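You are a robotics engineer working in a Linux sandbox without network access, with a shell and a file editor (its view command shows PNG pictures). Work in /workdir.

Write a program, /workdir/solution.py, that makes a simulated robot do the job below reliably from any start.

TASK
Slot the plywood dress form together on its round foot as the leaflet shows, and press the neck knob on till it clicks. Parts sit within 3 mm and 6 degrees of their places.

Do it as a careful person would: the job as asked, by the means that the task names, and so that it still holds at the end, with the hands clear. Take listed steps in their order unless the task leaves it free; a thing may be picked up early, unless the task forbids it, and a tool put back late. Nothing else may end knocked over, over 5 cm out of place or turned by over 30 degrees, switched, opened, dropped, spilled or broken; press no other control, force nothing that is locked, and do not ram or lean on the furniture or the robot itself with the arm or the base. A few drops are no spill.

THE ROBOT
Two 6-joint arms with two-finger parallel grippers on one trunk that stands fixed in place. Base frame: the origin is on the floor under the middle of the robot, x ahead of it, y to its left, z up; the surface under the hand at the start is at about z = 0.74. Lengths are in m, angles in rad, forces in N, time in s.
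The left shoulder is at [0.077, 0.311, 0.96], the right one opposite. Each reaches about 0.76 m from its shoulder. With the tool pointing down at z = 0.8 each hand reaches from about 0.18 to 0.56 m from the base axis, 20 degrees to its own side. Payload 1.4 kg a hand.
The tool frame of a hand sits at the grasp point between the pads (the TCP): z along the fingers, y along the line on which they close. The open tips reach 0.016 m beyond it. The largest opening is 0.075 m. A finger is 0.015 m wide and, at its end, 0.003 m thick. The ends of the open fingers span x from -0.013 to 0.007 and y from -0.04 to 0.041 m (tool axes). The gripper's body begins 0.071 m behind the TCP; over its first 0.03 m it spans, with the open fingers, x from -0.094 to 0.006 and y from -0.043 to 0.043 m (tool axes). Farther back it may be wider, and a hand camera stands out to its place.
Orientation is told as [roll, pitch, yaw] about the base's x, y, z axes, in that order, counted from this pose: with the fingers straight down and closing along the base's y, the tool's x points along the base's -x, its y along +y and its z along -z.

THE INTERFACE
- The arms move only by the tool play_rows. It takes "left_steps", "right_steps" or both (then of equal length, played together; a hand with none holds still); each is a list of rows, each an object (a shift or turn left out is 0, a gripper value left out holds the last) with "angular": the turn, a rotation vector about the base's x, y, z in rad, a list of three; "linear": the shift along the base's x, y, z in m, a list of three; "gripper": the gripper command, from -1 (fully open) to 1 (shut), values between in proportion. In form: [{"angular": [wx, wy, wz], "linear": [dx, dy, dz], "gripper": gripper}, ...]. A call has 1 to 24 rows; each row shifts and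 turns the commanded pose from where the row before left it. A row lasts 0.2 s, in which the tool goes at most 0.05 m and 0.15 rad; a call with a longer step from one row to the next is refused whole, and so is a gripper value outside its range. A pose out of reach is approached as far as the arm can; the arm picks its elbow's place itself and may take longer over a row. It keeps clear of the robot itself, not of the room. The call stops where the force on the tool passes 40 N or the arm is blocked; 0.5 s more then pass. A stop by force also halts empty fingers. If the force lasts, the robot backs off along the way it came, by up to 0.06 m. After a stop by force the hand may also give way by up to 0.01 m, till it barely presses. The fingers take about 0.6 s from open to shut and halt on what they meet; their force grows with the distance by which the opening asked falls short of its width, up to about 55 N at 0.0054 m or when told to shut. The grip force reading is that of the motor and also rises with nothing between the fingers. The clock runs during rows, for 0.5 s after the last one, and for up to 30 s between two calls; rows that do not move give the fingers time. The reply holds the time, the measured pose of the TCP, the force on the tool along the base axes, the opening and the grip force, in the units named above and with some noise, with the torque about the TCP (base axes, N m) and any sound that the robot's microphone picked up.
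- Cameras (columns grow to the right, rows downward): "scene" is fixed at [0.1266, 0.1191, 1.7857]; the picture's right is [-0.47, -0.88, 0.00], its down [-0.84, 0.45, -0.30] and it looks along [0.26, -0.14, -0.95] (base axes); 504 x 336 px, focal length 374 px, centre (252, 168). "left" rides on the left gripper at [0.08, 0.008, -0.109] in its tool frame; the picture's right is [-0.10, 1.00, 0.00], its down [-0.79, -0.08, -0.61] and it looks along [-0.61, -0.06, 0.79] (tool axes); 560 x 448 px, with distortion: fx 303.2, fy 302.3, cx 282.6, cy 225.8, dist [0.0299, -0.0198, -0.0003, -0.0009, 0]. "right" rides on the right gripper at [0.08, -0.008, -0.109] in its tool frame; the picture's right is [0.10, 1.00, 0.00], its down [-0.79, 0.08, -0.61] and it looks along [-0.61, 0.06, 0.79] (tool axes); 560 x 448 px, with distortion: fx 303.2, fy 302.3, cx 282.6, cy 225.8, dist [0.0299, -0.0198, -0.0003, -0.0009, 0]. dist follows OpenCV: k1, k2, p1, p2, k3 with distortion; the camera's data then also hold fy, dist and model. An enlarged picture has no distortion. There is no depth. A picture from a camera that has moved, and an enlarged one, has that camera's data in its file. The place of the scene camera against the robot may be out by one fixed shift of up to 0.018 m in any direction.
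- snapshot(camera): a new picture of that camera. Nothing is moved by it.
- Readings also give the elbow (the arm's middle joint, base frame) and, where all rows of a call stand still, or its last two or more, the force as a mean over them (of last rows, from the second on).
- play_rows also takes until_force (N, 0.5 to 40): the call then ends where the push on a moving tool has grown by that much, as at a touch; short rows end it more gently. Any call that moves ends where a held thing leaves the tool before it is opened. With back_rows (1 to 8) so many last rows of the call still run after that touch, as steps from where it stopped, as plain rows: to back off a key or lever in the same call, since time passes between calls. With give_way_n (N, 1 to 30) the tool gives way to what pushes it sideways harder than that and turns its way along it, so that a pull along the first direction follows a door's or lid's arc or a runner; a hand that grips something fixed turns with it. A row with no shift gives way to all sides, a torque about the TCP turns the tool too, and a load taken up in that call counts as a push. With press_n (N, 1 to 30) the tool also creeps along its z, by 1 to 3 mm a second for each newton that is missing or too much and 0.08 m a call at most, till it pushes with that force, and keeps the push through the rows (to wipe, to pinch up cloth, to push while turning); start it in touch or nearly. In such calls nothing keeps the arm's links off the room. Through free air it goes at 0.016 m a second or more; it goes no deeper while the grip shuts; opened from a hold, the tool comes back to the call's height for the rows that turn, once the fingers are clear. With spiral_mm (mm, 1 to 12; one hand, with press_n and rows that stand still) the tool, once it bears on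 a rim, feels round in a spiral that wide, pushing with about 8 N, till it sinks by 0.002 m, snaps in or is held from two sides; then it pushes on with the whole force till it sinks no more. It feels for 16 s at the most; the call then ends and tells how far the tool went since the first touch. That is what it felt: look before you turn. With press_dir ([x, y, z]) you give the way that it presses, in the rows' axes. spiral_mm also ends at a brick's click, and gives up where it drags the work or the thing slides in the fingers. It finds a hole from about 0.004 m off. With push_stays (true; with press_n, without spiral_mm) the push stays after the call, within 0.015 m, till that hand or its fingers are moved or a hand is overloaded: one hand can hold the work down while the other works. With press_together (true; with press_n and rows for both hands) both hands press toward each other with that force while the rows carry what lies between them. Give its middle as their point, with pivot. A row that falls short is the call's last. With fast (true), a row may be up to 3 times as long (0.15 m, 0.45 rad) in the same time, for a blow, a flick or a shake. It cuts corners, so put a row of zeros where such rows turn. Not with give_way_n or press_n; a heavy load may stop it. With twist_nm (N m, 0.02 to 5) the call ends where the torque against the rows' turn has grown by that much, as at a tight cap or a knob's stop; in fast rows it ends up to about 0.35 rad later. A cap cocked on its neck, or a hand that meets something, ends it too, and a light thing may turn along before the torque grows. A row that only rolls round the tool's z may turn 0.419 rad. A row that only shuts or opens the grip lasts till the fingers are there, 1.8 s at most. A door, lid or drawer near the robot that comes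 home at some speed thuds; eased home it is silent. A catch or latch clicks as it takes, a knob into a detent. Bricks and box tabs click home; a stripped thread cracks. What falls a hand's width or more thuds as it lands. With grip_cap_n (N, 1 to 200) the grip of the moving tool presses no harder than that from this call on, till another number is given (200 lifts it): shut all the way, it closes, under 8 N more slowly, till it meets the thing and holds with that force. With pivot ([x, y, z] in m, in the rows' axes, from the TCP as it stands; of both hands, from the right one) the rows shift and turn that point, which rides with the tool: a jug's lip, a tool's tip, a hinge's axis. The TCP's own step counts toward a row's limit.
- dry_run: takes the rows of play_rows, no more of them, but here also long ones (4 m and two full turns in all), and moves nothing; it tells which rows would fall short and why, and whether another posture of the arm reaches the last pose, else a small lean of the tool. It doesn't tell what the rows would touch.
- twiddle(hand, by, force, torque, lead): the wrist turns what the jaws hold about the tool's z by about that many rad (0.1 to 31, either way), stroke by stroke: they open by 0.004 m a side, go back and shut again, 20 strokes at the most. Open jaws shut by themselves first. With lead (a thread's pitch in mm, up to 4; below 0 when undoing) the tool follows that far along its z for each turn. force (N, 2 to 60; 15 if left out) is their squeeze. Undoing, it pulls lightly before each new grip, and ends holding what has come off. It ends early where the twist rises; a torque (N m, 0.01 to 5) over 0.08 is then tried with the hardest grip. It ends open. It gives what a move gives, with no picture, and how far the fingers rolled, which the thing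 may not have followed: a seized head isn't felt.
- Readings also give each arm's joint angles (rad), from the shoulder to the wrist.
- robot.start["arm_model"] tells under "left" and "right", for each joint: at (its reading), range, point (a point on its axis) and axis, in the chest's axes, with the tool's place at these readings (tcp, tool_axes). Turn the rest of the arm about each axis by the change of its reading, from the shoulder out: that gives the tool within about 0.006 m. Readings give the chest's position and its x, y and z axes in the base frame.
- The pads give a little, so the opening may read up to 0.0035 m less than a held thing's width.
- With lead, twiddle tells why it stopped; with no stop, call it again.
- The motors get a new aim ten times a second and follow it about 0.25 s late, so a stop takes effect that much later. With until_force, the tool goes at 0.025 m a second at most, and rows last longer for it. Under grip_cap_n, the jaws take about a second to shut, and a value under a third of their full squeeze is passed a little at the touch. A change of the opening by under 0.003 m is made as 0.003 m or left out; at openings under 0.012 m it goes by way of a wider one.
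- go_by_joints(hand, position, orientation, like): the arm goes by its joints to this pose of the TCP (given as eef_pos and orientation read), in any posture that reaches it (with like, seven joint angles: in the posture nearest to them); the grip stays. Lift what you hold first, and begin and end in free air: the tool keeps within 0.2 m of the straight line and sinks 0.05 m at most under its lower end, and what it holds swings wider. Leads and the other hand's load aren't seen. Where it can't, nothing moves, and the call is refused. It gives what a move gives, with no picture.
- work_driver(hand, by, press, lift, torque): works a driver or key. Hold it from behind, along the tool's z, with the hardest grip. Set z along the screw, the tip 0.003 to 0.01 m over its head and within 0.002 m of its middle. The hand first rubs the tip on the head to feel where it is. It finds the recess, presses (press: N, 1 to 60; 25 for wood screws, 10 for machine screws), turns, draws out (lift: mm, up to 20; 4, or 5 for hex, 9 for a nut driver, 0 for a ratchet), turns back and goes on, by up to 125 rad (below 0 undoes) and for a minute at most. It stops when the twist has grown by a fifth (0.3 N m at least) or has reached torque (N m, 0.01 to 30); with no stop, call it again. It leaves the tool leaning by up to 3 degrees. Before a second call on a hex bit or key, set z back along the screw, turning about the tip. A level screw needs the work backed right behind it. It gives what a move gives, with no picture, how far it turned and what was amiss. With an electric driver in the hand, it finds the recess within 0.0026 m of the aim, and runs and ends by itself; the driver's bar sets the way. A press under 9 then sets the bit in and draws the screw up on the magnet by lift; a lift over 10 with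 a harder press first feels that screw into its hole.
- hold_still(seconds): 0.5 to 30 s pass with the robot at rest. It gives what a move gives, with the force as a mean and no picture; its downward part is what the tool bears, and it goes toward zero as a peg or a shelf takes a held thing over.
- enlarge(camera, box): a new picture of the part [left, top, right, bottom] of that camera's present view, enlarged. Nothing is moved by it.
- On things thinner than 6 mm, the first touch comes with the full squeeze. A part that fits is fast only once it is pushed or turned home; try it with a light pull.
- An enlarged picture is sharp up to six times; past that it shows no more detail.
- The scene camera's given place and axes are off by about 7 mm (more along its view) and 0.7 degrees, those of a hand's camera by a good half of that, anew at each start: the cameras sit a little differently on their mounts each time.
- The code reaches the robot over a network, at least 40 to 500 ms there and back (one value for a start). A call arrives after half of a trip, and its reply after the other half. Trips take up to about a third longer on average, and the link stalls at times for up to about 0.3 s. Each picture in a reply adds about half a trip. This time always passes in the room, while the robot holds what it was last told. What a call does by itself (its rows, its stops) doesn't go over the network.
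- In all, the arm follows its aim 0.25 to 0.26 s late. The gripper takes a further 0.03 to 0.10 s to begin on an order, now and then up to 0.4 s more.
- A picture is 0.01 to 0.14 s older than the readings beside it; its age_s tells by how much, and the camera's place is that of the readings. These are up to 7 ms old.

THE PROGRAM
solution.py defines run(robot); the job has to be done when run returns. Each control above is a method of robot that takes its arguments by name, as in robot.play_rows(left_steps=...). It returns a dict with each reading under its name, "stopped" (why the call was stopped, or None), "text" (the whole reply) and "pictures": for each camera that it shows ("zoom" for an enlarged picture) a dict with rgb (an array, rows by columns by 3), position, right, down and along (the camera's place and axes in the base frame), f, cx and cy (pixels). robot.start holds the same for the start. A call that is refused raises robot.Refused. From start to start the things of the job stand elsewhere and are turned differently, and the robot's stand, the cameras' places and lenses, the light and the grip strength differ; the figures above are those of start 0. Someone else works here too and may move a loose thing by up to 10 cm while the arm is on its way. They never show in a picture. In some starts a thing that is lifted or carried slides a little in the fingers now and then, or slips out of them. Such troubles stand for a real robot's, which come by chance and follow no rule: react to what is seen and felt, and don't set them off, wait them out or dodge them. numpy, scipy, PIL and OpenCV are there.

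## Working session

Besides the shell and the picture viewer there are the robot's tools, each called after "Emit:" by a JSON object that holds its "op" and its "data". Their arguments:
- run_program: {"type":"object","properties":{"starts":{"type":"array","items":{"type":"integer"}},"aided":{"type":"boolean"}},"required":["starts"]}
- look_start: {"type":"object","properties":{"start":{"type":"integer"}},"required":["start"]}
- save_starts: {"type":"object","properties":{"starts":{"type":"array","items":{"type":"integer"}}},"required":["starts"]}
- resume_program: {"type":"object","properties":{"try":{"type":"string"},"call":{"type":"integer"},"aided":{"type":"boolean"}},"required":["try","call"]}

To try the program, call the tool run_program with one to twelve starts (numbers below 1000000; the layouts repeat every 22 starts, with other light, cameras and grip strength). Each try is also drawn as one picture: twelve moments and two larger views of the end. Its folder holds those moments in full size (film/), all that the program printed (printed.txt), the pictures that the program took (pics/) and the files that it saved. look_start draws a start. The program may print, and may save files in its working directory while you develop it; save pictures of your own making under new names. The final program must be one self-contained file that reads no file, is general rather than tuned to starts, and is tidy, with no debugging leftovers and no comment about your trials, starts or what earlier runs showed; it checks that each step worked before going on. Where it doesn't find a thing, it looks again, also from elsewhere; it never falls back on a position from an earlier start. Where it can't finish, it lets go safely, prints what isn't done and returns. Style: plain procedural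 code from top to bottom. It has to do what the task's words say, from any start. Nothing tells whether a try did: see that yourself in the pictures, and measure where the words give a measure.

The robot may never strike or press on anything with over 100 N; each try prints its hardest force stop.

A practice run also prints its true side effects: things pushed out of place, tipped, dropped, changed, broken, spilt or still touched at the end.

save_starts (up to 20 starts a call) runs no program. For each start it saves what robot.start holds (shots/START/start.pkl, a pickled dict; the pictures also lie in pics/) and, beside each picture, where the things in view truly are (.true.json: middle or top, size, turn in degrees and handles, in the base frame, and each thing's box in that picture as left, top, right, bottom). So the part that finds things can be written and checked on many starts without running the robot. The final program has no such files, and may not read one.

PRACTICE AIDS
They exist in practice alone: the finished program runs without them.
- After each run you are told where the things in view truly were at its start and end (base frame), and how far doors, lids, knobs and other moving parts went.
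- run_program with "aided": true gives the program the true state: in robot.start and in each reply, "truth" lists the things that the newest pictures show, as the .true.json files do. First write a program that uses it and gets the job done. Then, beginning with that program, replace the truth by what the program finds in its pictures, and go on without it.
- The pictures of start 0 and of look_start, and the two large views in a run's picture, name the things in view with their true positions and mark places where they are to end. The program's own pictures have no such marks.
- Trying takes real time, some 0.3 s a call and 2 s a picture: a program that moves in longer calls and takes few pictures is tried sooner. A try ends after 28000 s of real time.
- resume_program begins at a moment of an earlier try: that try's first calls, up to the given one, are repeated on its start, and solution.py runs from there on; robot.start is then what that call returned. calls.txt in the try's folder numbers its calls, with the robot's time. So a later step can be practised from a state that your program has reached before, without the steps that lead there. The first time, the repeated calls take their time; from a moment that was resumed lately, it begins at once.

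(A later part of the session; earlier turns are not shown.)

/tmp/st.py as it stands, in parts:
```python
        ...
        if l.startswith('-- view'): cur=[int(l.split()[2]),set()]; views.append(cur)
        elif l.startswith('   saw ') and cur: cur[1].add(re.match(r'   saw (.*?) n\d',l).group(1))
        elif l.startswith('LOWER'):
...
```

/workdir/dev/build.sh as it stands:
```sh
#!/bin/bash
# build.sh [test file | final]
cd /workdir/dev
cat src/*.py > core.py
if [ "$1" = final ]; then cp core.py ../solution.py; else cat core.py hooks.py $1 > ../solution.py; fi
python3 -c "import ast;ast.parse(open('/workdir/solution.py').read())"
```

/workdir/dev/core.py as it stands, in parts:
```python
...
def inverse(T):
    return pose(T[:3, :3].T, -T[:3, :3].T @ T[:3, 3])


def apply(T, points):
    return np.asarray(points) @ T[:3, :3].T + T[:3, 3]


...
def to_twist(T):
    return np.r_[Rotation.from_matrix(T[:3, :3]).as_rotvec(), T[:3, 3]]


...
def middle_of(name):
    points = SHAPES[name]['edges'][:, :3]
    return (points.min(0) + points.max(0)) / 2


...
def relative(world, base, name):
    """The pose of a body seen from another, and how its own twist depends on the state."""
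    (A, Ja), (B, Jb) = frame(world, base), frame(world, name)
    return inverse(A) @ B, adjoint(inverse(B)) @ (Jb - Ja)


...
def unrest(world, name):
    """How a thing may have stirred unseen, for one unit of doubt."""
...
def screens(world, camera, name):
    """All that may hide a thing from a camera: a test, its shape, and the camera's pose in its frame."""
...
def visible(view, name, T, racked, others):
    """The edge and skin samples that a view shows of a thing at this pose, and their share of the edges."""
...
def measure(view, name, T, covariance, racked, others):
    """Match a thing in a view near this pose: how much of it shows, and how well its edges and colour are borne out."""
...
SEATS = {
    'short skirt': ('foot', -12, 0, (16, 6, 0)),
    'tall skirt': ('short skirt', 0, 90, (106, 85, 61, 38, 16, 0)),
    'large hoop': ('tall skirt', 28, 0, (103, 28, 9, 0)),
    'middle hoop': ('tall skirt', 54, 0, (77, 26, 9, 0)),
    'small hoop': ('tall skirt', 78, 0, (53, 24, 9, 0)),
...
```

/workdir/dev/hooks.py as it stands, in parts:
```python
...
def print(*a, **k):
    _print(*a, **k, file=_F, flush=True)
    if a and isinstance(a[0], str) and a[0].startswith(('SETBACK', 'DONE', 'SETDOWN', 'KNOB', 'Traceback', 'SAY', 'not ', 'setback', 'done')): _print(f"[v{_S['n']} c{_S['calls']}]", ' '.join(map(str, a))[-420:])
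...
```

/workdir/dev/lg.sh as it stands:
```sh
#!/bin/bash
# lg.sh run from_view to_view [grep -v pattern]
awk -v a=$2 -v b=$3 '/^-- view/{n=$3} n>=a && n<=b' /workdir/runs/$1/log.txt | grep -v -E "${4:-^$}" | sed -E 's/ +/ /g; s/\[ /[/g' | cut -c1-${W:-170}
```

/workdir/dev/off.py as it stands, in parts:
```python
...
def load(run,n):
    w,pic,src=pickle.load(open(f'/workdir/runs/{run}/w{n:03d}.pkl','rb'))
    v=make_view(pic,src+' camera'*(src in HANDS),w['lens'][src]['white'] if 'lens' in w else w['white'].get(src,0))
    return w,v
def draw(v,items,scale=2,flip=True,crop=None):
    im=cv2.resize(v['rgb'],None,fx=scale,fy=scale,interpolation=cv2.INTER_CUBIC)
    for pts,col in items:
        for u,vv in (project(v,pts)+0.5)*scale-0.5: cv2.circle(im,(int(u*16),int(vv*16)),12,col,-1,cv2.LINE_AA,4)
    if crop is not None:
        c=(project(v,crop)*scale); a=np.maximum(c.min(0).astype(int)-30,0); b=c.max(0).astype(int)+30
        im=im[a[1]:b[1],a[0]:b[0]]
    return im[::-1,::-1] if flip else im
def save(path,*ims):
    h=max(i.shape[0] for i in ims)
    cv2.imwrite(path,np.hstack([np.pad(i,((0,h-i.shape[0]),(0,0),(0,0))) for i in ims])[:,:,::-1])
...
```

```bash
cd /workdir; sed -i "s/r'   saw (.\*?) n/r'   saw +(.*?) n/" /tmp/st.py; python3 /tmp/st.py | head -2 | cut -c1-1500; for r in "047_start90015 163 195" "047_start90018 155 185" "050_start81009 192 206"; do echo == $r; W=110 dev/lg.sh $r "saw|view|MISS" ; done | cut -c1-110
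```

```text
46 Counter({'tall skirt': 408, 'narrow bodice': 288, 'large hoop': 246, 'middle hoop': 239, 'wide bodice': 191, 'small hoop': 188, 'short skirt': 183, 'knob': 145}) Counter({'narrow bodice': 4}) Counter({'wide bodice': 31, 'short skirt': 30, 'tall skirt': 30, 'middle hoop': 30, 'narrow bodice': 30, 'large hoop': 29, 'small hoop': 29, 'knob': 28})
[('052_start82001', 'narrow bodice', 158, 40.3), ('052_start82001', 'narrow bodice', 160, 28.1), ('052_start82001', 'narrow bodice', 162, 28.5), ('052_start82001', 'narrow bodice', 164, 1.8)]
== 047_start90015 163 195
LOWER narrow bodice True h 69.7 aside 0.19 angle 0.09 lag 3.5
 play left 6 rows [-0.11 0.01 -25.72] at [495.6 33.6 989.7] F [-2.4, 0.7, -1.3] open 0.0146 lag 5 
LOWER narrow bodice True h 42.8 aside 1.73 angle 2.15 lag 5.3
 play left 6 rows [0. -2.04 0.99] at [495.2 32.3 993.5] F [-0.5, -0.1, 0.2] open 0.0146 lag 3 
 play left 5 rows [0.43 -0.7 -2.78] at [496.1 31.9 991.2] F [1.5, -0.1, 1.6] open 0.0146 lag 2 
LOWER narrow bodice True h 43.8 aside 1.72 angle 1.94 lag 2.0
 play left 4 rows [-0.61 2.44 -15.7 ] at [495.8 30.6 986.8] F [1.8, -0.6, 3.5] open 0.0146 lag 11 
LOWER narrow bodice True h 39.6 aside 3.50 angle 3.89 lag 10.6
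 play left 4 rows [0.37 -0.7 -11.11] at [496.4 27.8 986.1] F [1.2, -0.6, 3.3] open 0.0146 lag 21 
LOWER narrow bodice True h 39.5 aside 3.54 angle 2.87 lag 21.0
 play left 3 rows [-0.37 -6.44 20.01] at [495.3 26.6 987.3] F [-2.9, 0.5, -0.5] open 0.0146 lag 2 
 play left 1 rows [-0.02 0.02 4.98] at [494.8 27.1 992.2] F [-2.9, 0.8, -0.3] open 0.0146 lag 1 
LOWER narrow bodice True h 45.5 aside 8.31 angle 1.10 lag 0.7
 play left 6 rows [0.78 7.18 -1.56] at [494.9 32.5 988.5] F [1.9, 0.1, 1.0] open 0.0146 lag 3 
 play left 6 rows [0.65 1.75 2.14] at [496.4 35.2 987.7] F [2.9, -0.3, 1.6] open 0.0146 lag 5 
 play left 6 rows [-0.69 -0.78 2.36] at [495.2 35.1 989.6] F [1.8, -0.5, 0.4] open 0.0146 lag 6 
 play left 6 rows [0.26 -0.71 0.84] at [495.5 34. 993.7] F [-0.1, 0.7, 0.0] open 0.0146 lag 2 
LOWER narrow bodice True h 46.5 aside 0.48 angle 0.45 lag 2.5
 play left 1 rows [0.07 0.99 -2.56] at [495.9 33.9 989.9] F [7.6, -1.5, 1.7] open 0.0146 lag 4 
LOWER narrow bodice True h 41.2 aside 2.15 angle 0.80 lag 3.8
 play left 3 rows [-0.41 1.95 -13.16] at [494.7 31.8 987. ] F [7.6, -0.4, 3.2] open 0.0146 lag 9 
LOWER narrow bodice True h 39.6 aside 3.35 angle 2.61 lag 8.5
 play left 3 rows [1.17 0.5 -11.44] at [495.5 31.7 985.5] F [-1.8, 0.5, 3.8] open 0.0146 lag 18 
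LOWER narrow bodice True h 39.9 aside 1.43 angle 3.29 lag 17.7
 play left 2 rows [-1.62 -5.79 16.59] at [494.9 30.7 987.1] F [1.6, 0.3, 1.1] open 0.0146 lag 2 
 play left 1 rows [-0.02 0.02 4.98] at [494.8 32.5 987.7] F [-7.9, 1.1, -2.8] open 0.0146 lag 5 
LOWER narrow bodice True h 40.7 aside 2.41 angle 2.20 lag 4.7
 play left 6 rows [1.21 1.49 3.12] at [496.1 33.7 990.3] F [-9.6, 1.3, -3.8] open 0.0146 lag 5 
LOWER narrow bodice True h 43.4 aside 0.34 angle 1.54 lag 5.1
 play left 4 rows [-1.06 1.05 -15.28] at [495.7 33.4 972.7] F [4.1, -0.3, 0.1] open 0.0146 lag 7 
LOWER narrow bodice True h 24.9 aside 0.55 angle 0.47 lag 7.3
 play left 6 rows [-0.3 0.55 -25.9 ] at [494.9 35.4 948. ] F [-5.5, 0.7, -1.1] open 0.0146 lag 6 
LOWER narrow bodice True h 0.5 aside 0.08 angle 0.88 lag 6.2
 play left 1 rows [0.17 1.59 -6.03] at [495.3 36.7 946.9] F [-0.1, 0.1, 1.1] open 0.0146 lag 2 
 play left 1 rows [0. 0. 0.] 0.19999999999999996 at [494.3 36.3 946.5] F [-2.5, 1.1, 0.4] open 0.0296 lag 1 
 play left 6 rows [0.08 0.13 39.98] at [494.1 37.1 983.3] F [-0.8, 0.8, -0.8] open 0.0296 lag 4 
LOWER narrow bodice True h -0.2 aside 1.01 angle 0.47 lag 3.8
 play right 29 rows [-95.66 -402.8 -21.01] at [297. -422.6 992.1] F [2.7, 0.4, 1.1] open 0.0748 lag 1 
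 play left 22 rows [-199.32 385.46 9.29] at [297.2 422.5 993.3] F [3.4, 1.1, 2.9] open 0.0296 lag 3 
PLAN knob right width 26 grip pitch 65 heading -1 tool tilt 25 part tilt 90
 play right 1 rows [0. 0. 0.] -0.28 at [296.5 -421.7 992.2] F [0.1, -0.5, -1.0] open 0.0476 lag 2 
 play right 26 rows [28.31 314.76 -191.4 ] at [326.1 -106.8 802.1] F [-0.4, -0.8, 0.7] open 0.0476 lag 2 
 play right 4 rows [-2.56 1.59 -20.97] at [323.2 -106.1 781.5] F [-0.4, -0.8, 0.9] open 0.0476 lag 2 
 play right 3 rows [0.77 1.26 -20.19] at [323.5 -104.8 761.3] F [-2.8, -2.3, 1.7] open 0.0476 lag 2 
 play right 1 rows [0. 0. 0.] 1.0 at [324.2 -104.3 761.1] F [-0.2, -0.9, -0.6] open 0.0241 lag 2 
 play right 6 rows [0.09 -0.09 40.04] at [322.8 -105. 798.3] F [-0.6, -0.3, -0.3] open 0.0241 lag 2 
 play right 33 rows [174.58 133.38 172.82] at [498.3 28.4 975.1] F [-0.3, -1.4, 0.8] open 0.0241 lag 3 
 play left 1 rows [0. 0. 0.] -1.0 at [296.9 422.2 992.9] F [0.4, -0.2, -0.6] open 0.0748 lag 3 
 play left 17 rows [152.67 -282.82 48.18] at [446.7 142.6 1041.5] F [-1.2, 1.7, -0.9] open 0.0748 lag 5 
== 047_start90018 155 185
LOWER narrow bodice True h 44.0 aside 1.36 angle 2.80 lag 2.6
 play left 6 rows [-0.03 -0.76 0.08] at [467.5 12.9 998.1] F [1.3, -1.1, 1.5] open 0.0147 lag 3 
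 play left 5 rows [0.65 -0.99 -3.63] at [468.5 12.5 994.2] F [-3.2, 4.0, -2.3] open 0.0147 lag 2 
LOWER narrow bodice True h 44.1 aside 2.21 angle 0.75 lag 2.5
 play left 4 rows [0.5 -2.28 -16.1 ] at [468.4 9.1 978.5] F [-2.1, 2.9, -0.8] open 0.0147 lag 4 
LOWER narrow bodice True h 28.1 aside 0.50 angle 0.60 lag 3.5
 play left 6 rows [-0.49 -0.44 -29.13] at [477. 5.7 972.8] F [-1.3, 1.1, 7.2] open 0.0147 lag 28 
LOWER narrow bodice True h 24.0 aside 1.76 angle 4.69 lag 27.6
 play left 3 rows [7.7 -4.86 26.05] at [476.7 6.1 974.5] F [-2.8, 2.9, -1.2] open 0.0147 lag 2 
 play left 1 rows [0. 0.11 5. ] at [476.7 6.3 979.3] F [-0.6, 0.6, -0.4] open 0.0147 lag 0 
LOWER narrow bodice True h 29.0 aside 1.71 angle 4.24 lag 0.2
 play left 7 rows [-0.02 -3.26 -0.85] at [475.9 1.7 979.5] F [0.4, -0.4, 0.1] open 0.0147 lag 2 
 play left 6 rows [0.79 1.32 -1.05] at [476.9 2.7 977.7] F [0.7, -0.7, 0.6] open 0.0147 lag 2 
LOWER narrow bodice True h 26.8 aside 4.22 angle 1.34 lag 1.7
 play left 6 rows [-4.62 5.52 -27.5 ] at [479.8 4.8 973. ] F [0.1, -1.8, 6.5] open 0.0147 lag 24 
LOWER narrow bodice True h 23.7 aside 4.08 angle 2.33 lag 24.5
 play left 3 rows [6.95 -4.99 22.91] at [479.4 3.6 974.3] F [-0.9, -0.1, 0.4] open 0.0147 lag 2 
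 play left 1 rows [0.01 0.11 5. ] at [479. 4.1 977.3] F [-0.7, 0.7, -1.7] open 0.0147 lag 2 
LOWER narrow bodice True h 25.9 aside 3.96 angle 2.20 lag 2.1
 play left 6 rows [-0.53 1.44 2.21] at [478.5 5. 980.6] F [3.4, -4.3, 1.6] open 0.0147 lag 1 
 play left 6 rows [-0.04 0.52 -1.11] at [477.7 4.8 978.2] F [2.5, -2.5, 2.0] open 0.0147 lag 3 
LOWER narrow bodice True h 27.4 aside 1.95 angle 0.70 lag 2.6
 play left 6 rows [-3.86 3.07 -28.13] at [481. 6. 972.8] F [0.7, -1.1, 5.4] open 0.0147 lag 22 
LOWER narrow bodice True h 23.4 aside 1.58 angle 3.01 lag 21.6
 play left 3 rows [6.02 -2.74 20.53] at [480.7 6.2 973.7] F [-1.7, 1.6, 0.9] open 0.0147 lag 1 
 play left 1 rows [0.01 0.11 5. ] at [480.5 6.9 975.2] F [-0.8, -0.4, -0.3] open 0.0147 lag 4 
LOWER narrow bodice True h 24.2 aside 1.29 angle 2.32 lag 3.6
 play left 6 rows [-0.08 -1.43 3.91] at [481.1 3.4 982.6] F [0.0, -0.2, 0.9] open 0.0147 lag 2 
 play left 5 rows [-0.68 2.02 -3.49] at [479.9 4.5 978.6] F [-1.2, 0.7, 0.5] open 0.0147 lag 2 
 play left 6 rows [0.42 0.71 0.41] at [479.6 6.4 973. ] F [-1.2, 0.8, -0.8] open 0.0147 lag 7 
 play left 6 rows [0.66 -0.83 4.9 ] at [480.8 4.9 982.9] F [0.7, -0.8, 1.5] open 0.0147 lag 2 
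 play left 5 rows [-0.22 0.25 -2.27] at [481.6 5.7 981.2] F [1.8, -3.4, 1.3] open 0.0147 lag 2 
 play left 6 rows [-0.7 -0.24 -1.25] at [480. 5.2 978.8] F [0.0, -1.0, 2.1] open 0.0147 lag 3 
LOWER narrow bodice True h 28.2 aside 2.06 angle 0.76 lag 2.7
 play left 6 rows [-4.99 3.01 -28.89] at [476.7 7.8 951. ] F [2.0, -2.9, 2.1] open 0.0147 lag 3 
LOWER narrow bodice True h 0.0 aside 0.91 angle 0.88 lag 2.8
 play left 1 rows [0. 0. 0.] 0.19999999999999996 at [475.8 7.6 949.1] F [0.8, 0.2, 0.1] open 0.0296 lag 4 
 play left 6 rows [0.26 0.8 40.03] at [476.2 9.4 983.8] F [-0.4, 1.5, -1.3] open 0.0296 lag 8 
LOWER narrow bodice True h 0.0 aside 0.15 angle 0.83 lag 8.4
 play right 14 rows [-146.22 -269.87 -3.3 ] at [288.9 -421.4 990.7] F [1.9, -0.7, 1.7] open 0.0748 lag 1 
 play left 31 rows [-183.36 411.71 6.71] at [292. 420.8 994.9] F [1.9, 0.5, 1.6] open 0.0296 lag 4 
PLAN knob right width 26 grip pitch 40 heading 26 tool tilt 39 part tilt 1
 play right 1 rows [0. 0. 0.] -0.28 at [288.4 -421.9 990.4] F [1.0, -0.7, 0.7] open 0.0477 lag 1 
 play right 34 rows [117.49 308.7 -189.55] at [405.3 -113.1 801.6] F [0.4, 0.1, 1.4] open 0.0477 lag 2 
 play right 3 rows [-0.18 0.11 -19.62] at [405.1 -111.6 783.3] F [0.3, 0.0, 1.8] open 0.0477 lag 2 
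 play right 4 rows [-0.65 -0.87 -21.42] at [405.3 -112.7 761.2] F [-0.9, 0.0, 1.6] open 0.0477 lag 2 
 play right 6 rows [-0.57 -1.09 1.06] at [403.3 -114. 763.2] F [0.8, -0.3, 0.9] open 0.0477 lag 3 
 play right 6 rows [1.4 0.23 -0.95] at [405.4 -113.8 761.3] F [-0.5, 0.0, 1.2] open 0.0477 lag 2 
 play right 1 rows [0. 0. 0.] 1.0 at [405.6 -113.4 761.7] F [0.1, 0.6, 0.4] open 0.0244 lag 2 
 play right 6 rows [0.34 -0.34 40.41] at [403.5 -115.9 796.6] F [-0.7, -0.4, -3.1] open 0.0244 lag 5 
== 050_start81009 192 206
LOWER narrow bodice True h 45.8 aside 0.65 angle 0.41 lag 4.3
 play right 4 rows [0.03 1.26 -17.87] at [548.6 -13. 979.1] F [4.6, 1.5, 1.7] open 0.0147 lag 4 
LOWER narrow bodice True h 26.2 aside 2.30 angle 0.60 lag 4.2
 play right 6 rows [-0.24 2.2 1.73] at [550.2 -11.1 979.6] F [-1.6, -1.6, 0.5] open 0.0147 lag 3 
 play right 6 rows [-1.85 0.29 1.2 ] at [548.6 -10. 978.9] F [0.9, 1.2, 0.3] open 0.0147 lag 1 
LOWER narrow bodice True h 26.9 aside 1.27 angle 0.39 lag 0.9
 play right 6 rows [0.16 -1.37 -27.98] at [553. -8.4 974.1] F [-0.3, -0.8, 3.5] open 0.0147 lag 25 
LOWER narrow bodice True h 23.7 aside 1.96 angle 1.95 lag 24.5
 play right 3 rows [4.8 3. 23.88] at [553.7 -8.5 976. ] F [1.6, 1.2, 0.5] open 0.0147 lag 2 
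 play right 1 rows [-0.01 -0.06 4.97] at [552.8 -9.2 975.8] F [0.6, -0.6, -0.7] open 0.0147 lag 5 
LOWER narrow bodice True h 24.0 aside 2.39 angle 1.75 lag 5.3
 play right 6 rows [0.39 -1.1 4.08] at [553. -8.8 985.7] F [-0.5, 0.6, 0.5] open 0.0147 lag 2 
 play right 5 rows [0.11 -1.45 -5.86] at [553.4 -11. 982. ] F [0.5, -0.9, 0.7] open 0.0147 lag 3 
LOWER narrow bodice True h 30.7 aside 1.35 angle 0.30 lag 2.9
 play right 1 rows [-0.03 -1.53 -2.72] at [552.8 -12. 977. ] F [-0.3, 1.7, 0.3] open 0.0147 lag 2 
LOWER narrow bodice True h 25.6 aside 0.63 angle 0.63 lag 1.6
 play right 6 rows [-0.37 -1.09 -26.81] at [551.9 -12.4 950.9] F [1.2, 1.0, 0.6] open 0.0147 lag 3 
LOWER narrow bodice True h -0.3 aside 0.39 angle 0.36 lag 2.6
 play right 1 rows [0. 0. 0.] 0.19999999999999996 at [552.1 -12.4 951.2] F [0.6, -0.3, 1.4] open 0.0297 lag 3 
 play right 6 rows [0.07 -0.36 40.07] at [550.8 -14.6 984.1] F [0.1, -0.9, -1.3] open 0.0297 lag 6 
```

```bash
cd /workdir; cat dev/src/b_shapes.py | head -110; grep -n "def unrest" -B22 -A22 dev/src/d_world.py
```

```text
# ---------------------------------------------------------------- shapes

UPRIGHT = np.array([X, Z, -Y]).T


def circle(radius, count=96):
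    angles = np.arange(count) * 2 * np.pi / count
    return np.c_[np.cos(angles), np.sin(angles)] * np.reshape(radius, (-1, 1))


def slab(loops, low, high, axes=np.eye(3)):
    """A solid cut from sheet, with a signed distance map of its outline."""
    outline = np.concatenate(loops)
    corner, size = outline.min(0) - 12, np.ptp(outline, axis=0) + 24
    cell = max(0.25, size.max() / 600)
    mask = np.zeros((size[::-1] / cell).astype(int) + 1, np.uint8)
    cv2.fillPoly(mask, [np.round((loop - corner) / cell * 16).astype(np.int32) for loop in loops], 1, shift=4)
    field = cv2.distanceTransform(1 - mask, cv2.DIST_L2, 5) - cv2.distanceTransform(mask, cv2.DIST_L2, 5)
    return dict(axes=axes, field=field * cell * MM, corner=corner * MM, cell=cell * MM,
                low=np.r_[outline.min(0), low] * MM, high=np.r_[outline.max(0), high] * MM)


def outline_distance(solid, points):
    index = (points[..., :2] - solid['corner']) / solid['cell']
    inside = np.clip(np.round(index).astype(int), 0, np.array(solid['field'].shape[::-1]) - 1)
    beyond = np.linalg.norm(np.trunc(index - inside), axis=-1) * solid['cell']
    return solid['field'][inside[..., 1], inside[..., 0]] + beyond


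def solid_distance(solid, points):
    points = points @ solid['axes']
    sideways = outline_distance(solid, points)
    through = np.maximum(solid['low'][2] - points[..., 2], points[..., 2] - solid['high'][2])
    return np.hypot(np.maximum(sideways, 0), np.maximum(through, 0)) + np.minimum(np.maximum(sideways, through), 0)


def rim(loop, height, side, step, axes=np.eye(3)):
    """Edge samples round a face that looks along side * z: point, tangent, both normals, is it a crease."""
    rows = []
    for a, b in zip(loop, np.roll(loop, -1, 0)):
        t, count = unit(b - a), int(np.linalg.norm(b - a) / step + 0.65)
        for k in range(count):
            point = np.r_[a + (b - a) * (k + 0.5) / count, height] * MM
            rows.append(np.r_[axes @ point, axes @ [*t, 0], axes @ [0, 0, side], axes @ [t[1], -t[0], 0], 1])
    return np.array(rows)


def face(solid, side, step):
    """Points well inside one face of a slab, each with its normal."""
    grid = np.mgrid[tuple(slice(solid['low'][i], solid['high'][i], step * MM) for i in (0, 1))].reshape(2, -1).T
    grid = grid[outline_distance(solid, grid) < -2 * MM]
    points = np.c_[grid, np.full(len(grid), solid['high' if side > 0 else 'low'][2])]
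    return np.c_[points @ solid['axes'].T, np.tile(solid['axes'][:, 2] * side, (len(grid), 1))]


def sheet_shape(loops, low, high, colour, axes=np.eye(3), step=1.6):
    solid = slab(loops, low, high, axes)
    edges = [rim(loop, height, side, step, axes) for loop in loops for height, side in ((low, -1), (high, 1))]
    return dict(solids=[solid], edges=np.concatenate(edges), colour=colour,
                skin=np.r_[face(solid, 1, 2.5 * step), face(solid, -1, 2.5 * step)])


def panel_shape(colour, one_side, other_side=None):
    outline = np.r_[one_side, np.array(other_side or one_side)[::-1] * [-1, 1]]
    return sheet_shape([outline], -2, 2, colour, UPRIGHT)


def hoop_shape(colour, outer, inner):
    crests = np.cos(np.pi * wrapped(np.arange(144), 6) / 6)
    return sheet_shape([circle(outer - 1.3 * (1 - crests), 144), circle(inner, 60)[::-1]], 0, 4, colour, step=2.4)


def foot_shape():
    arm = np.array([(2.45, 2.45), (22.8, 2.45), (22.8, -2.45)])
    cross = np.concatenate([arm @ turn(Z, 90 * k)[:2, :2] for k in range(4)])
    top, bottom = slab([circle(58), cross], -14, 0), slab([circle(59)], -22, -14)
    edges = np.r_[rim(circle(58), 0, 1, 3), rim(cross, 0, 1, 1.6), rim(circle(59), -22, -1, 3)]
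    return dict(solids=[top, bottom], edges=edges, skin=face(top, 1, 8), colour='orange')


def knob_shape():
    profile = np.array([(8.7, 10), (8.7, 0), (13, 0), (13, 18), (12, 20.7), (5.1, 27), (0, 27)]) * MM
    along = unit(np.diff(profile, axis=0))
    normals = np.c_[along[:, 1], 0 * along[:, 0], -along[:, 0]]
    corners, along = np.insert(profile, 1, 0, axis=1), np.insert(along, 1, 0, axis=1)
    half, edges, skin = turn(Z, 5), [], []
    for angle in range(0, 360, 10):
        R = turn(Z, angle)
        for i in range(1, 5 if angle % 30 else 6):
            edges.append(np.r_[R @ corners[i], R @ Y, R @ normals[i - 1], R @ normals[i], i in (1, 2, 5)])
        for i, count in ((1, 1), (2, 9), (3, 1), (4, 4)):
            for k in range(count):
                point, normal = R @ (corners[i] + (corners[i + 1] - corners[i]) * (k + 0.5) / count), R @ normals[i]
                edges.append(np.r_[point, R @ along[i], half @ normal, half.T @ normal, 0])
                skin.append(np.r_[point, normal])
    solids = [slab([circle(13)], 0, 18), slab([circle(9)], 17, 23), slab([circle(5)], 22, 27)]
    return dict(solids=solids, edges=np.array(edges), skin=np.array(skin[::2]), colour='orange')


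def slot_below(depth):
    return [(2.2, depth), (2.2, 1.5), (3.7, 0)]


def slot_above(top, floor):
    return [(3.7, top), (2.2, top - 1.5), (2.2, floor)]


SKIRT = [(21, 0), (22, 1), (22, 12), (53, 12), (50, 28), (41.4, 28), (41.4, 32.5), (38.6, 54), (30.4, 54),
         (30.4, 58.5), (27.6, 78), (19.4, 78), (19.4, 83), (13, 102)]
SHOULDER = [(13, 0), (12.6, 12), (13.6, 23), (21.1, 44.5), (22.1, 56), (27, 64), (25, 70), (8, 77.5), (8, 86.3),
97-
98-def attach(world, name, parent):
99-    """From now on the thing moves with this parent, or with nothing."""
100-    T, J = frame(world, name)
101-    T, D = relative(world, parent, name) if parent else (T, adjoint(inverse(T)) @ J)
102-    F = np.eye(SIZE)
103-    F[SLOTS[name]] = D
104-    world['local'][name], world['parent'][name], world['P'] = T, parent, F @ world['P'] @ F.T
105-    world['x'][SLOTS[name]] = 0
106-
107-
108-def about(T, centre, spread):
109-    """The covariance of a body's own twist when it stirs about a point, in the base frame's axes."""
110-    A = adjoint(inverse(T) @ pose(place=centre))
111-    return A @ variances(spread) @ A.T
112-
113-
114-def loosen(world, name, spread):
115-    T = where(world, name)
116-    world['P'][SLOTS[name], SLOTS[name]] += about(T, T[:3, 3], spread)
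117-
118-
119:def unrest(world, name):
120-    """How a thing may have stirred unseen, for one unit of doubt."""
121-    Q, parent, T = np.zeros((SIZE, SIZE)), world['parent'][name], where(world, name)
122-    if parent in HANDS:
123-        own = about(T, where(world, parent)[:3, 3], (1, 1, 1, 0.7, 0.7, 0.7))
124-    elif parent:
125-        Q, own = unrest(world, parent), about(T, T[:3, 3], (0.5, 0.5, 0.5, 0.3, 0.3, 0.8))
126-    else:
127-        lean = 0.05 if name == 'foot' else 0.7
128-        own = about(T, T[:3, 3], (lean, lean, 1.2, 1, 1, lean / 2))
129-    Q[SLOTS[name], SLOTS[name]] += own + variances((0, 0, 2.5 * (name in HOOPS), 0, 0, 0))
130-    return Q
131-
132-
133-def absorb(world, camera, name, seen, noise):
134-    """Take in a measured pose of a body in a camera's frame."""
135-    start, P = world['x'], world['P']
136-    for _ in range(3):
137-        T, D = relative(world, camera, name)
138-        S = D @ P @ D.T + noise
139-        gain = np.linalg.solve(S, D @ P).T
140-        world['x'] = start + gain @ (to_twist(inverse(T) @ seen) + D @ (world['x'] - start))
141-    P = P - gain @ S @ gain.T
```

```bash
cd /workdir; python3 - <<'EOF'
import json,glob
f=sorted(glob.glob('shots/*/pics/*scene*.true.json'))[0]
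d=json.load(open(f)); print(f); print(json.dumps(d if isinstance(d,dict) else d[:3])[:900])
EOF
sed -n 110,149p dev/src/b_shapes.py; sed -n 1,96p dev/src/d_world.py
```

```text
shots/0/pics/000_scene.true.json
{"time_s": 0.0, "things": [{"name": "weighted round foot", "centre": [0.468, 0.033, 0.751], "size": [0.12, 0.12, 0.022], "yaw": 66.0, "tilt": 0, "foot_top_z": [0.74, 0.762], "box": [207, 138, 248, 178]}, {"name": "short skirt panel", "centre": [0.46, 0.295, 0.799], "size": [0.106, 0.004, 0.102], "yaw": -95.0, "tilt": 0, "foot_top_z": [0.748, 0.85], "box": [127, 190, 163, 208]}, {"name": "tall skirt panel", "centre": [0.615, 0.282, 0.811], "size": [0.106, 0.004, 0.126], "yaw": -95.0, "tilt": 0, "foot_top_z": [0.748, 0.874], "box": [110, 136, 146, 160]}, {"name": "wide bodice panel", "centre": [0.544, 0.338, 0.792], "size": [0.054, 0.004, 0.088], "yaw": -95.0, "tilt": 0, "foot_top_z": [0.748, 0.836], "box": [104, 172, 125, 185]}, {"name": "narrow bodice panel", "centre": [0.536, 0.237, 0.78], "size": [0.039, 0.004, 0.064], "yaw": -95.0, "tilt": 0, "foot_top_z": [0.748, 0.812], "box": [146,
SHOULDER = [(13, 0), (12.6, 12), (13.6, 23), (21.1, 44.5), (22.1, 56), (27, 64), (25, 70), (8, 77.5), (8, 86.3),
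            (6.3, 88)]
NECK = [(12, 44), (12, 52), (8, 52), (8, 62.3), (6.3, 64)]
SQUARE = np.array([(-1, -1), (1, -1), (1, 1), (-1, 1)]) / 2
SHAPES = {
    'foot': foot_shape(),
    'short skirt': panel_shape('tan', SKIRT + slot_above(102, 57)),
    'tall skirt': panel_shape('tan', slot_below(57) + SKIRT + [(13, 126)] + slot_above(126, 114)),
    'large hoop': hoop_shape('teal', 54, 42),
    'middle hoop': hoop_shape('yellow', 43, 31),
    'small hoop': hoop_shape('white', 32, 20),
    'wide bodice': panel_shape('pink', slot_below(12) + SHOULDER + slot_above(88, 48)),
    'narrow bodice': panel_shape('pink', slot_below(24) + [(13, 0), (15, 10), (22, 20), (23, 26), (18.5, 35)] + NECK,
                                 slot_below(24) + [(13, 0), (14.5, 18), (16, 32)] + NECK),
    'knob': knob_shape(),
    'panel board': sheet_shape([SQUARE * (250, 280)], -8, 0, 'white', step=7),
}
SHAPES['hoop board'] = SHAPES['panel board']
PANELS = ('short skirt', 'tall skirt', 'wide bodice', 'narrow bodice')
HOOPS = ('large hoop', 'middle hoop', 'small hoop')
BOARDS = {'panel board': PANELS, 'hoop board': HOOPS}
# The outline of the rail that a panel stands in, and those of the two blocks under a hoop with a margin.
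STANDS = {name: [SQUARE * (60, 17)] for name in PANELS}
STANDS.update({name: [SQUARE * (radius, 15) + (0, side * (radius - 7)) for side in (1, -1)]
               for name, radius in zip(HOOPS, (54, 43, 32))})
# Hues as the logarithms of red over green and of green over blue, then the tolerance of each.
HUES = {'orange': (0.33, 0.35, 0.15, 0.17), 'tan': (0.2, 0.31, 0.12, 0.16), 'pink': (0.42, -0.08, 0.19, 0.16),
        'teal': (-0.27, -0.07, 0.19, 0.16), 'yellow': (0.23, 0.74, 0.16, 0.36), 'white': (0.03, 0.04, 0.13, 0.16)}
TABLE = 0.74


def middle_of(name):
    points = SHAPES[name]['edges'][:, :3]
    return (points.min(0) + points.max(0)) / 2


def radius_of(name):
    return np.linalg.norm(SHAPES[name]['edges'][:, :3] - middle_of(name), axis=1).max()


# ---------------------------------------------------------------- the filter

ARM_SPREADS = {'base': (0.5, 0.8, 0.5, 6, 6, 6), 'camera': (0.4, 0.4, 0.4, 5, 5, 5)}
JOINT_SPREAD = np.radians([0.9, 0.6, 0.6, 2.2, 2.2, 2.2])
WOBBLE = (0.2, 0.2, 0.2, 0.8, 0.8, 0.8)
ARM_ERRORS = [f'{hand} {part}' for hand in HANDS for part in ('base', 'joints', 'sag', 'camera')]
NAMES = ['scene', *SHAPES, *HANDS, *ARM_ERRORS]
SLOTS = {name: slice(6 * k, 6 * k + 6) for k, name in enumerate(NAMES)}
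SIZE = 6 * len(NAMES)


def picture_pose(picture):
    axes = np.array([picture[key] for key in ('right', 'down', 'along')]).T
    return pose(Rotation.from_matrix(axes).as_matrix(), picture['position'])


def read_pose(reply, hand):
    return pose(Rotation.from_euler('xyz', reply[hand + '_orientation']).as_matrix() @ DOWN, reply[hand + '_eef_pos'])


def new_world(robot):
    """All that is known: the filter's state and covariance, and what each thing rests on or in."""
    world = dict(robot=robot, x=np.zeros(SIZE), P=np.zeros((SIZE, SIZE)), local={}, parent={}, reply=robot.start,
                 told={}, aim={}, mount={}, lens={}, racked=set(), last_seen={}, seated=[], turned=0, clicked=False,
                 setbacks=[], misses=[], width=0, goes=0, stands={})
    put(world, 'scene', picture_pose(robot.start['pictures']['scene']), None, variances((0.7, 0.7, 0.7, 12, 12, 12)))
    for hand in HANDS:
        world['told'][hand] = world['aim'][hand] = read_pose(robot.start, hand)
        world['mount'][hand] = inverse(world['told'][hand]) @ picture_pose(robot.start['pictures'][hand])
        put(world, hand + ' base', pose(place=shoulder(hand)), None, variances(ARM_SPREADS['base']))
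        put(world, hand + ' joints', None, None, np.diag(JOINT_SPREAD ** 2))
        put(world, hand + ' sag', None, None, np.diag((0.8 * YIELD) ** 2))
        put(world, hand, np.eye(4), None, variances(WOBBLE))
        put(world, hand + ' camera', world['mount'][hand], hand, variances(ARM_SPREADS['camera']))
    return world


def put(world, name, local, parent, covariance):
    slot = SLOTS[name]
    world['local'][name], world['parent'][name] = local, parent
    world['x'][slot] = world['P'][slot] = world['P'][:, slot] = 0
    world['P'][slot, slot] = covariance


def things(world):
    return [name for name in SHAPES if name in world['local']]


def held_by(world, hand):
    return next((name for name in things(world) if world['parent'][name] == hand), None)


def joint_errors(world, hand, torques):
    return world['x'][SLOTS[hand + ' joints']] + (YIELD + world['x'][SLOTS[hand + ' sag']]) * torques


def base_error(world, hand):
    return where(world, hand + ' base') @ pose(place=-shoulder(hand))


def true_tool(world, hand, joints):
    """Where the tool truly is at these joint readings."""
    bent = joints + joint_errors(world, hand, gravity_torques(hand, joints))
    return base_error(world, hand) @ arm_chain(hand, bent)[2] @ from_twist(world['x'][SLOTS[hand]])


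def frame(world, name):
    """The pose of a body in the base frame, and how its twist there depends on the state."""
    T, J = np.eye(4), np.zeros((6, SIZE))
    if name in HANDS:
        joints = arm_joints(name, world['told'][name])[0]
        torques = gravity_torques(name, joints)
        points, axes, T = arm_chain(name, joints + joint_errors(world, name, torques))
        T, J = base_error(world, name) @ T, frame(world, name + ' base')[1]
        screws = adjoint(base_error(world, name)) @ np.c_[axes, np.cross(points, axes)].T
        J[:, SLOTS[name + ' joints']], J[:, SLOTS[name + ' sag']] = screws, screws * torques
    elif world['parent'][name]:
        T, J = frame(world, world['parent'][name])
    T = T @ world['local'][name] @ from_twist(world['x'][SLOTS[name]])
    J[:, SLOTS[name]] += adjoint(T)
    return T, J


def where(world, name):
    return frame(world, name)[0]


def middle(world, name):
    return apply(where(world, name), middle_of(name))


def relative(world, base, name):
    """The pose of a body seen from another, and how its own twist depends on the state."""
    (A, Ja), (B, Jb) = frame(world, base), frame(world, name)
    return inverse(A) @ B, adjoint(inverse(B)) @ (Jb - Ja)
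```

```bash
cd /workdir/dev; export PYTHONPATH=$PYTHONPATH:/workdir/dev; cat > /tmp/st2.py <<'EOF'
import re,glob,sys,collections,numpy as np
from core import SEATS
np.set_printoptions(precision=2,suppress=True,linewidth=200)
runs=[r for r in sorted(glob.glob('/workdir/runs/0[45][0-9]_*/log.txt'))]
both=0; n=0
for r in runs:
    L=open(r).read().split('\n'); views=[]; cur=None; row=[]
    for l in L:
        if l.startswith('-- view'): cur=[int(l.split()[2]),{}]; views.append(cur)
        elif l.startswith('   saw ') and cur:
            m=re.match(r'   saw +(.*?) n\d.*off \[(.*?)\] \[(.*?)\]',l); cur[1][m.group(1)]=np.array(m.group(2).split(),float)
        elif l.startswith('LOWER'):
            m=re.match(r'LOWER (.*?) (True|False) h (\S+) aside (\S+) angle (\S+) lag (\S+)',l)
            nm=m.group(1); h,a,an,lg=map(float,m.groups()[2:]); b=SEATS[nm][0]; n+=1
            both+= m.group(2)=='True' and not any(b in v[1] and nm in v[1] for v in views[-2:])
            if nm=='narrow bodice' and h>35 and len(row)<6:
                f=lambda v: '%4.1f,%4.1f'%(v[1][b][0],v[1][b][2]) if b in v[1] else '   --    '
                row.append(f"{h:.0f}:{a:.1f}/{an:.1f} w{f(views[-2])} h{f(views[-1])}")
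    if row: print(r.split('/')[-2][-5:],views[-1][0],' | '.join(row[1:4]))
print(n,both)
EOF
python3 /tmp/st2.py
```

```text
90011 162 68:1.3/2.6 w 1.0, 1.1 h 1.2, 1.8 | 70:0.6/0.3 w 0.3,-0.9 h 0.5, 0.1 | 42:0.8/0.7 w-0.6,-0.5 h-0.7,-0.3
90012 177 69:1.9/1.7 w-0.2, 0.1 h 1.8,-1.0 | 68:0.5/1.6 w-1.1, 0.6 h-0.6, 1.4 | 68:1.6/2.3 w-0.7,-0.3 h 1.6,-1.9
90013 191 68:0.4/0.6 w 0.0, 0.0 h-0.6,-1.0 | 43:0.5/1.1 w 0.2, 0.5 h-1.1,-0.8 | 43:0.4/1.1 w 0.6, 0.8 h-0.4,-0.3
90014 180 65:1.8/0.3 w 0.1,-0.1 h 0.1, 0.6 | 71:1.0/0.2 w 0.1,-0.2 h 0.2, 0.1 | 68:0.7/0.1 w 0.0,-0.3 h 0.0, 0.2
90015 208 70:0.2/0.1 w-0.2,-0.1 h 0.2, 0.1 | 43:1.7/2.1 w-0.2,-0.1 h 1.2,-1.8 | 44:1.7/1.9 w-1.1, 1.5 h-0.5, 1.1
90016 187 68:0.8/0.3 w-0.1, 0.0 h 0.1,-0.6 | 68:0.6/0.1 w-0.0, 0.1 h-0.2, 0.3 | 41:0.5/0.4 w 0.1,-0.1 h 0.3, 0.5
90017 154 67:0.9/0.3 w-0.3, 0.1 h 0.1,-0.5 | 67:0.1/0.2 w-0.3, 0.2 h-0.2,-1.0 | 42:0.3/0.4 w-0.2, 0.3 h 0.4,-0.7
90018 205 66:0.3/0.9 w 0.5, 0.3 h 0.5, 1.0 | 68:1.1/0.2 w 0.4,-0.1 h 0.3, 0.4 | 69:1.0/1.5 w 0.3,-0.2 h-1.3,-1.2
90019 181 70:0.7/0.3 w-0.1, 0.1 h 0.3, 0.1 | 45:0.8/0.2 w-0.2,-0.0 h 0.2, 0.2
90020 189 67:1.4/0.3 w 0.0,-0.1 h 0.0, 0.2 | 68:0.9/0.2 w-0.1,-0.2 h-0.1, 0.3 | 68:0.4/0.1 w 0.0,-0.3 h 0.0, 0.2
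90021 244 68:0.9/0.3 w 0.1, 0.0 h-0.2, 0.5 | 67:0.2/0.2 w 0.2,-0.2 h-0.1, 0.2 | 43:0.7/0.4 w 0.3,-0.3 h 0.2, 0.3
90022 204 67:1.7/0.9 w 0.7, 0.1 h 0.5, 1.2 | 69:0.7/0.3 w 0.5,-0.3 h 1.0, 0.5 | 41:0.6/0.3 w 0.2,-0.3 h 0.1,-0.0
81000 218 69:0.0/0.3 w-0.1,-0.0 h-0.1, 0.6 | 43:0.6/0.4 w-0.1,-0.1 h-0.1, 0.1
81001 193 69:1.0/0.4 w-0.1, 0.2 h 0.4, 0.2 | 67:0.6/0.3 w-0.2, 0.1 h 0.5, 0.2 | 41:0.8/0.5 w-0.6,-0.1 h-0.3, 0.1
81002 187 70:0.7/0.3 w 0.2,-0.3 h-0.2, 0.2 | 42:0.5/0.3 w 0.2,-0.3 h-0.0, 0.0
81003 176 70:0.5/0.3 w 0.0, 0.0 h 0.3, 0.1 | 48:1.0/3.1 w 0.7, 0.1 h 2.4,-1.6 | 46:1.6/0.8 w-1.6, 0.2 h-0.7, 0.3
81004 195 69:0.8/0.4 w-0.3, 0.1 h 0.0,-0.6 | 68:0.2/0.2 w-0.3, 0.2 h-0.1,-0.3 | 43:0.3/0.3 w-0.2, 0.1 h 0.1, 0.6
81005 219 68:1.4/2.4 w-0.2, 0.0 h 2.0,-1.5 | 68:1.4/2.7 w-1.1, 1.2 h-1.4, 1.6 | 70:1.2/2.4 w-0.4,-0.2 h 1.7,-1.6
81006 173 68:0.8/0.3 w-0.1,-0.0 h 0.2, 0.1 | 44:0.7/0.2 w-0.1,-0.1 h 0.3, 0.0
81007 193 68:0.7/2.6 w-0.2, 0.1 h 2.2,-1.6 | 69:0.5/2.0 w-1.2, 1.4 h-1.2, 1.4 | 68:0.8/2.1 w-0.6,-0.1 h 1.6,-1.9
81008 231 70:1.5/2.7 w 0.3,-0.3 h-2.2,-1.4 | 68:2.5/0.5 w 0.9, 1.1 h 0.4, 0.4 | 66:0.8/1.2 w 0.8, 0.5 h 1.0, 1.3
81009 225 68:1.0/0.2 w-0.3,-0.1 h-0.1,-0.3 | 69:0.8/0.2 w-0.3, 0.0 h-0.1,-0.2 | 68:0.2/0.1 w-0.4, 0.1 h-0.1,-0.1
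81010 175 69:0.5/0.2 w-0.1, 0.2 h 0.2, 0.3 | 45:0.1/0.1 w 0.1,-0.0 h 0.1,-0.1
81011 206 67:1.8/0.6 w 0.2, 0.0 h-0.8,-0.2 | 69:0.6/0.2 w 0.3, 0.0 h-0.4,-0.6 | 44:0.5/0.4 w 0.2, 0.2 h-0.2,-0.8
82000 173 68:0.9/0.4 w-0.2, 0.1 h 0.8,-1.0 | 68:1.5/0.3 w-0.2, 0.2 h 0.4, 0.5 | 66:1.3/0.2 w-0.2, 0.1 h 0.1, 0.2
82001 295 67:1.0/0.9 w 0.3, 0.2 h-1.3,-1.1 | 69:1.1/0.1 w 0.6, 0.7 h-0.9,-0.6 | 68:0.8/0.4 w 0.6, 0.5 h-1.0,-0.6
82002 203 69:1.5/0.4 w 0.2,-0.0 h-1.3,-0.8 | 69:0.5/1.8 w 0.4, 0.1 h-1.7,-1.1 | 69:0.5/1.9 w 1.0, 1.2 h 0.9, 1.4
82003 201 69:1.2/0.5 w 0.2,-0.2 h 0.2, 0.4 | 67:0.6/1.1 w 0.1,-0.2 h-0.8,-1.2 | 67:1.3/0.9 w 0.3, 0.6 h-0.8,-0.9
82004 215 68:0.6/0.1 w-0.2, 0.0 h-0.0, 0.1 | 42:1.1/0.3 w-0.2,-0.0 h 0.1, 0.3 | 43:0.6/0.3 w-0.3, 0.0 h 0.2, 0.3
91010 199 69:0.9/0.5 w-0.3,-0.2 h-0.2, 0.4 | 71:1.2/0.2 w-0.3,-0.2 h-0.6, 0.6 | 66:0.3/0.1 w-0.1,-0.3 h-0.1, 0.3
1888 4
```

```bash
cd /workdir/dev; ./build.sh; cat > /tmp/e1.py <<'EOF'
from off import *
ims=[]
for run,n in (('052_start82001',148),('052_start82001',150),('052_start82002',None),('050_start81007',None)):
    if n is None:
        L=open(f'/workdir/runs/{run}/log.txt').read().split('\n'); k=0
        for l in L:
            if l.startswith('-- view'): v_=int(l.split()[2])
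            if l.startswith('LOWER narrow'):
                k+=1
                if k==(3 if '82002' in run else 2): n=v_; break
    w,v=load(run,n); cam=v['camera']; name='wide bodice'
    T,D=relative(w,cam,name); others=screens(w,cam,name); Q=unrest(w,name)
    eye=inverse(T)[:3,3]; print(run,n,'eye',eye*1000,'graze',np.degrees(np.arcsin(eye[1]/np.linalg.norm(eye-middle_of(name)))))
    for k in range(4):
        m=measure(v,name,T,D@(w['P']+0.49*Q)@D.T,False,others); e=to_twist(inverse(T)@m['pose'])
        print('  ',np.degrees(e[:3]),e[3:]*1000,'sup %.2f'%m['support'],'sd',np.degrees(np.sqrt(np.diag(m['noise'])[:3])), 'eye',inverse(m['pose'])[1,3]*1000)
    E=visible(v,name,m['pose'],False,others)[0]
    ims.append(draw(v,[],4,crop=apply(m['pose'],E[:,:3]))); ims.append(draw(v,[(apply(m['pose'],E[:,:3]),(0,255,0))],4,crop=apply(m['pose'],E[:,:3])))
save('/tmp/m1.png',*[np.clip((i/255.)**0.6*255,0,255).astype(np.uint8) for i in ims])
EOF
python3 /tmp/e1.py
```

```text
Traceback (most recent call last):
  File "/tmp/e1.py", line 1, in <module>
    from off import *
ModuleNotFoundError: No module named 'off'
```

View /tmp/m1.png

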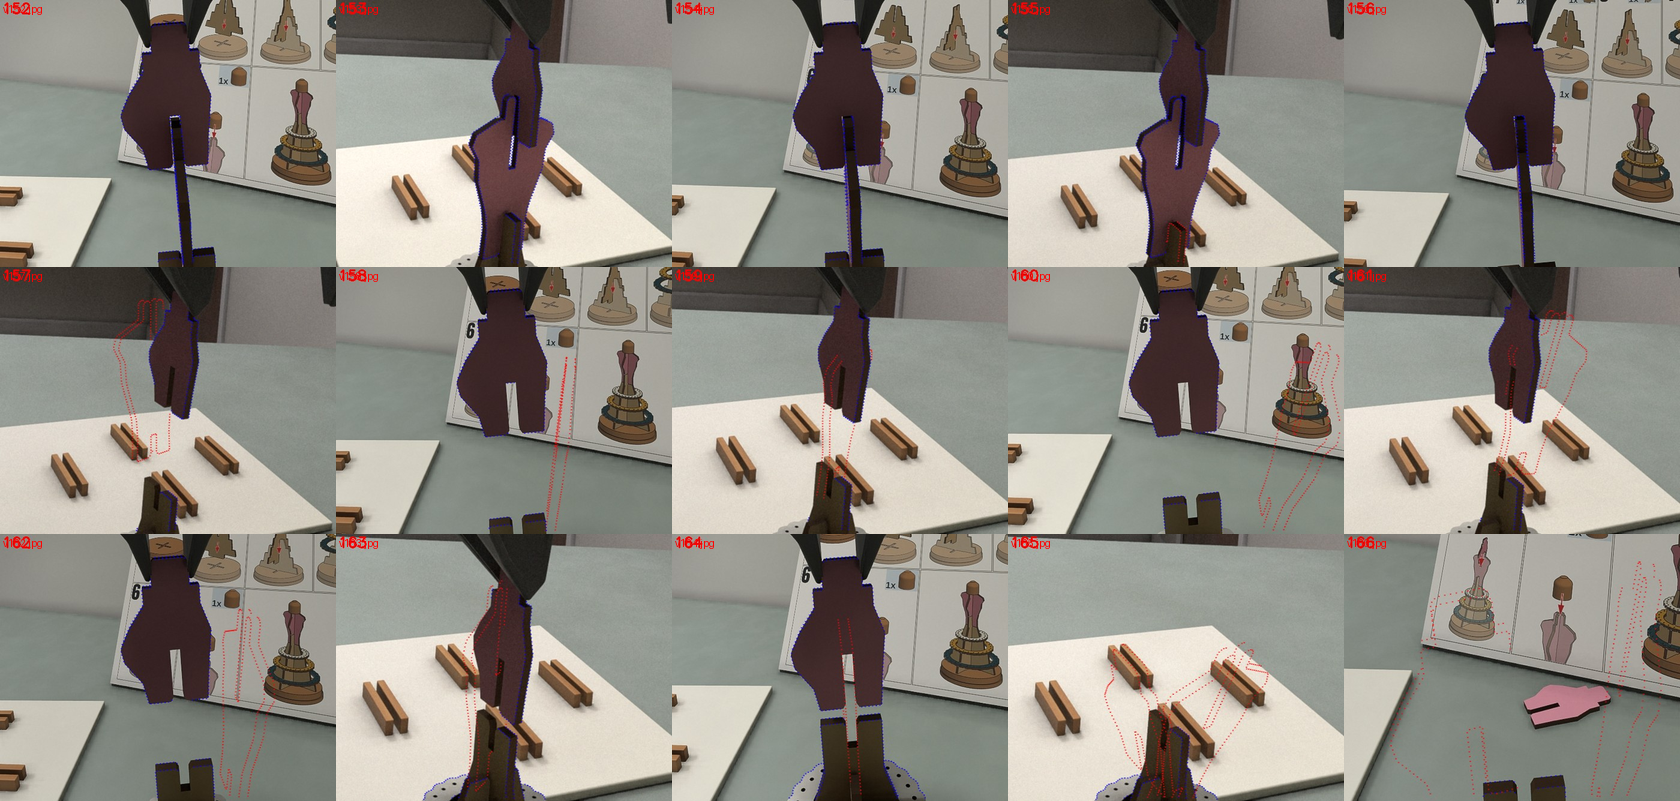

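```bash
cd /workdir/dev; export PYTHONPATH=$PYTHONPATH:/workdir/dev; python3 /tmp/e1.py && python3 -c "
from PIL import Image; im=Image.open('/tmp/m1.png'); print(im.size); im.resize((im.width*2//3,im.height*2//3)).save('/tmp/m2.png')"
```

```text
052_start82001 148 eye [-142.19    5.86  182.75] graze 1.6896365644818763
   [-0.97  0.11 -0.65] [ 0.12 -0.85 -0.27] sup 0.99 sd [0.25 2.36 0.25] eye 1.9913618703758473
   [-0.97  0.11 -0.65] [ 0.12 -0.85 -0.27] sup 0.99 sd [0.25 2.36 0.25] eye 1.9915283524990033
   [-1.01  0.08 -0.62] [ 0.04 -0.89 -0.32] sup 0.99 sd [0.24 2.36 0.26] eye 1.97632213987467
   [-0.88 -0.   -0.64] [-0.18 -0.73 -0.33] sup 0.97 sd [0.3  2.4  0.32] eye 2.189323828459172
052_start82001 150 eye [-142.04    6.35  159.08] graze 1.9902372043957384
   [ 1.26 -0.09  1.49] [ 0.68  1.66 -0.02] sup 0.96 sd [0.29 1.76 0.28] eye 11.891444036229986
   [ 1.27 -0.09  1.49] [ 0.68  1.67 -0.02] sup 0.94 sd [0.28 1.75 0.28] eye 11.898618015893302
   [ 1.27 -0.09  1.48] [ 0.68  1.67 -0.03] sup 0.94 sd [0.28 1.76 0.28] eye 11.900242085949369
   [ 1.27 -0.09  1.49] [ 0.68  1.67 -0.02] sup 0.96 sd [0.28 1.73 0.28] eye 11.902818879567857
052_start82002 166 eye [-147.53    6.48  155.48] graze 2.0062891073281244
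   [ 0.15 -0.11  0.45] [-0.05 -0.07 -1.22] sup 0.75 sd [0.32 2.28 0.28] eye 8.09249310153474
   [ 0.15 -0.11  0.44] [-0.05 -0.07 -1.22] sup 0.75 sd [0.32 2.28 0.28] eye 8.092960679073544
   [ 0.15 -0.11  0.44] [-0.05 -0.07 -1.22] sup 0.75 sd [0.32 2.28 0.28] eye 8.09350561684127
   [ 0.15 -0.11  0.44] [-0.04 -0.07 -1.22] sup 0.75 sd [0.32 2.28 0.28] eye 8.08989639187249
050_start81007 154 eye [147.27  -9.35 151.97] graze -2.930324468745213
   [0.2  0.22 0.2 ] [ 0.46 -0.53 -1.46] sup 0.73 sd [0.32 2.33 0.28] eye -8.795616865441328
   [0.19 0.21 0.21] [ 0.44 -0.55 -1.45] sup 0.74 sd [0.32 2.33 0.28] eye -8.824250366764225
   [0.19 0.21 0.22] [ 0.47 -0.55 -1.45] sup 0.74 sd [0.33 2.34 0.28] eye -8.84259325973834
   [0.19 0.21 0.21] [ 0.44 -0.55 -1.45] sup 0.74 sd [0.32 2.33 0.28] eye -8.827255294499274
(1570, 969)
```

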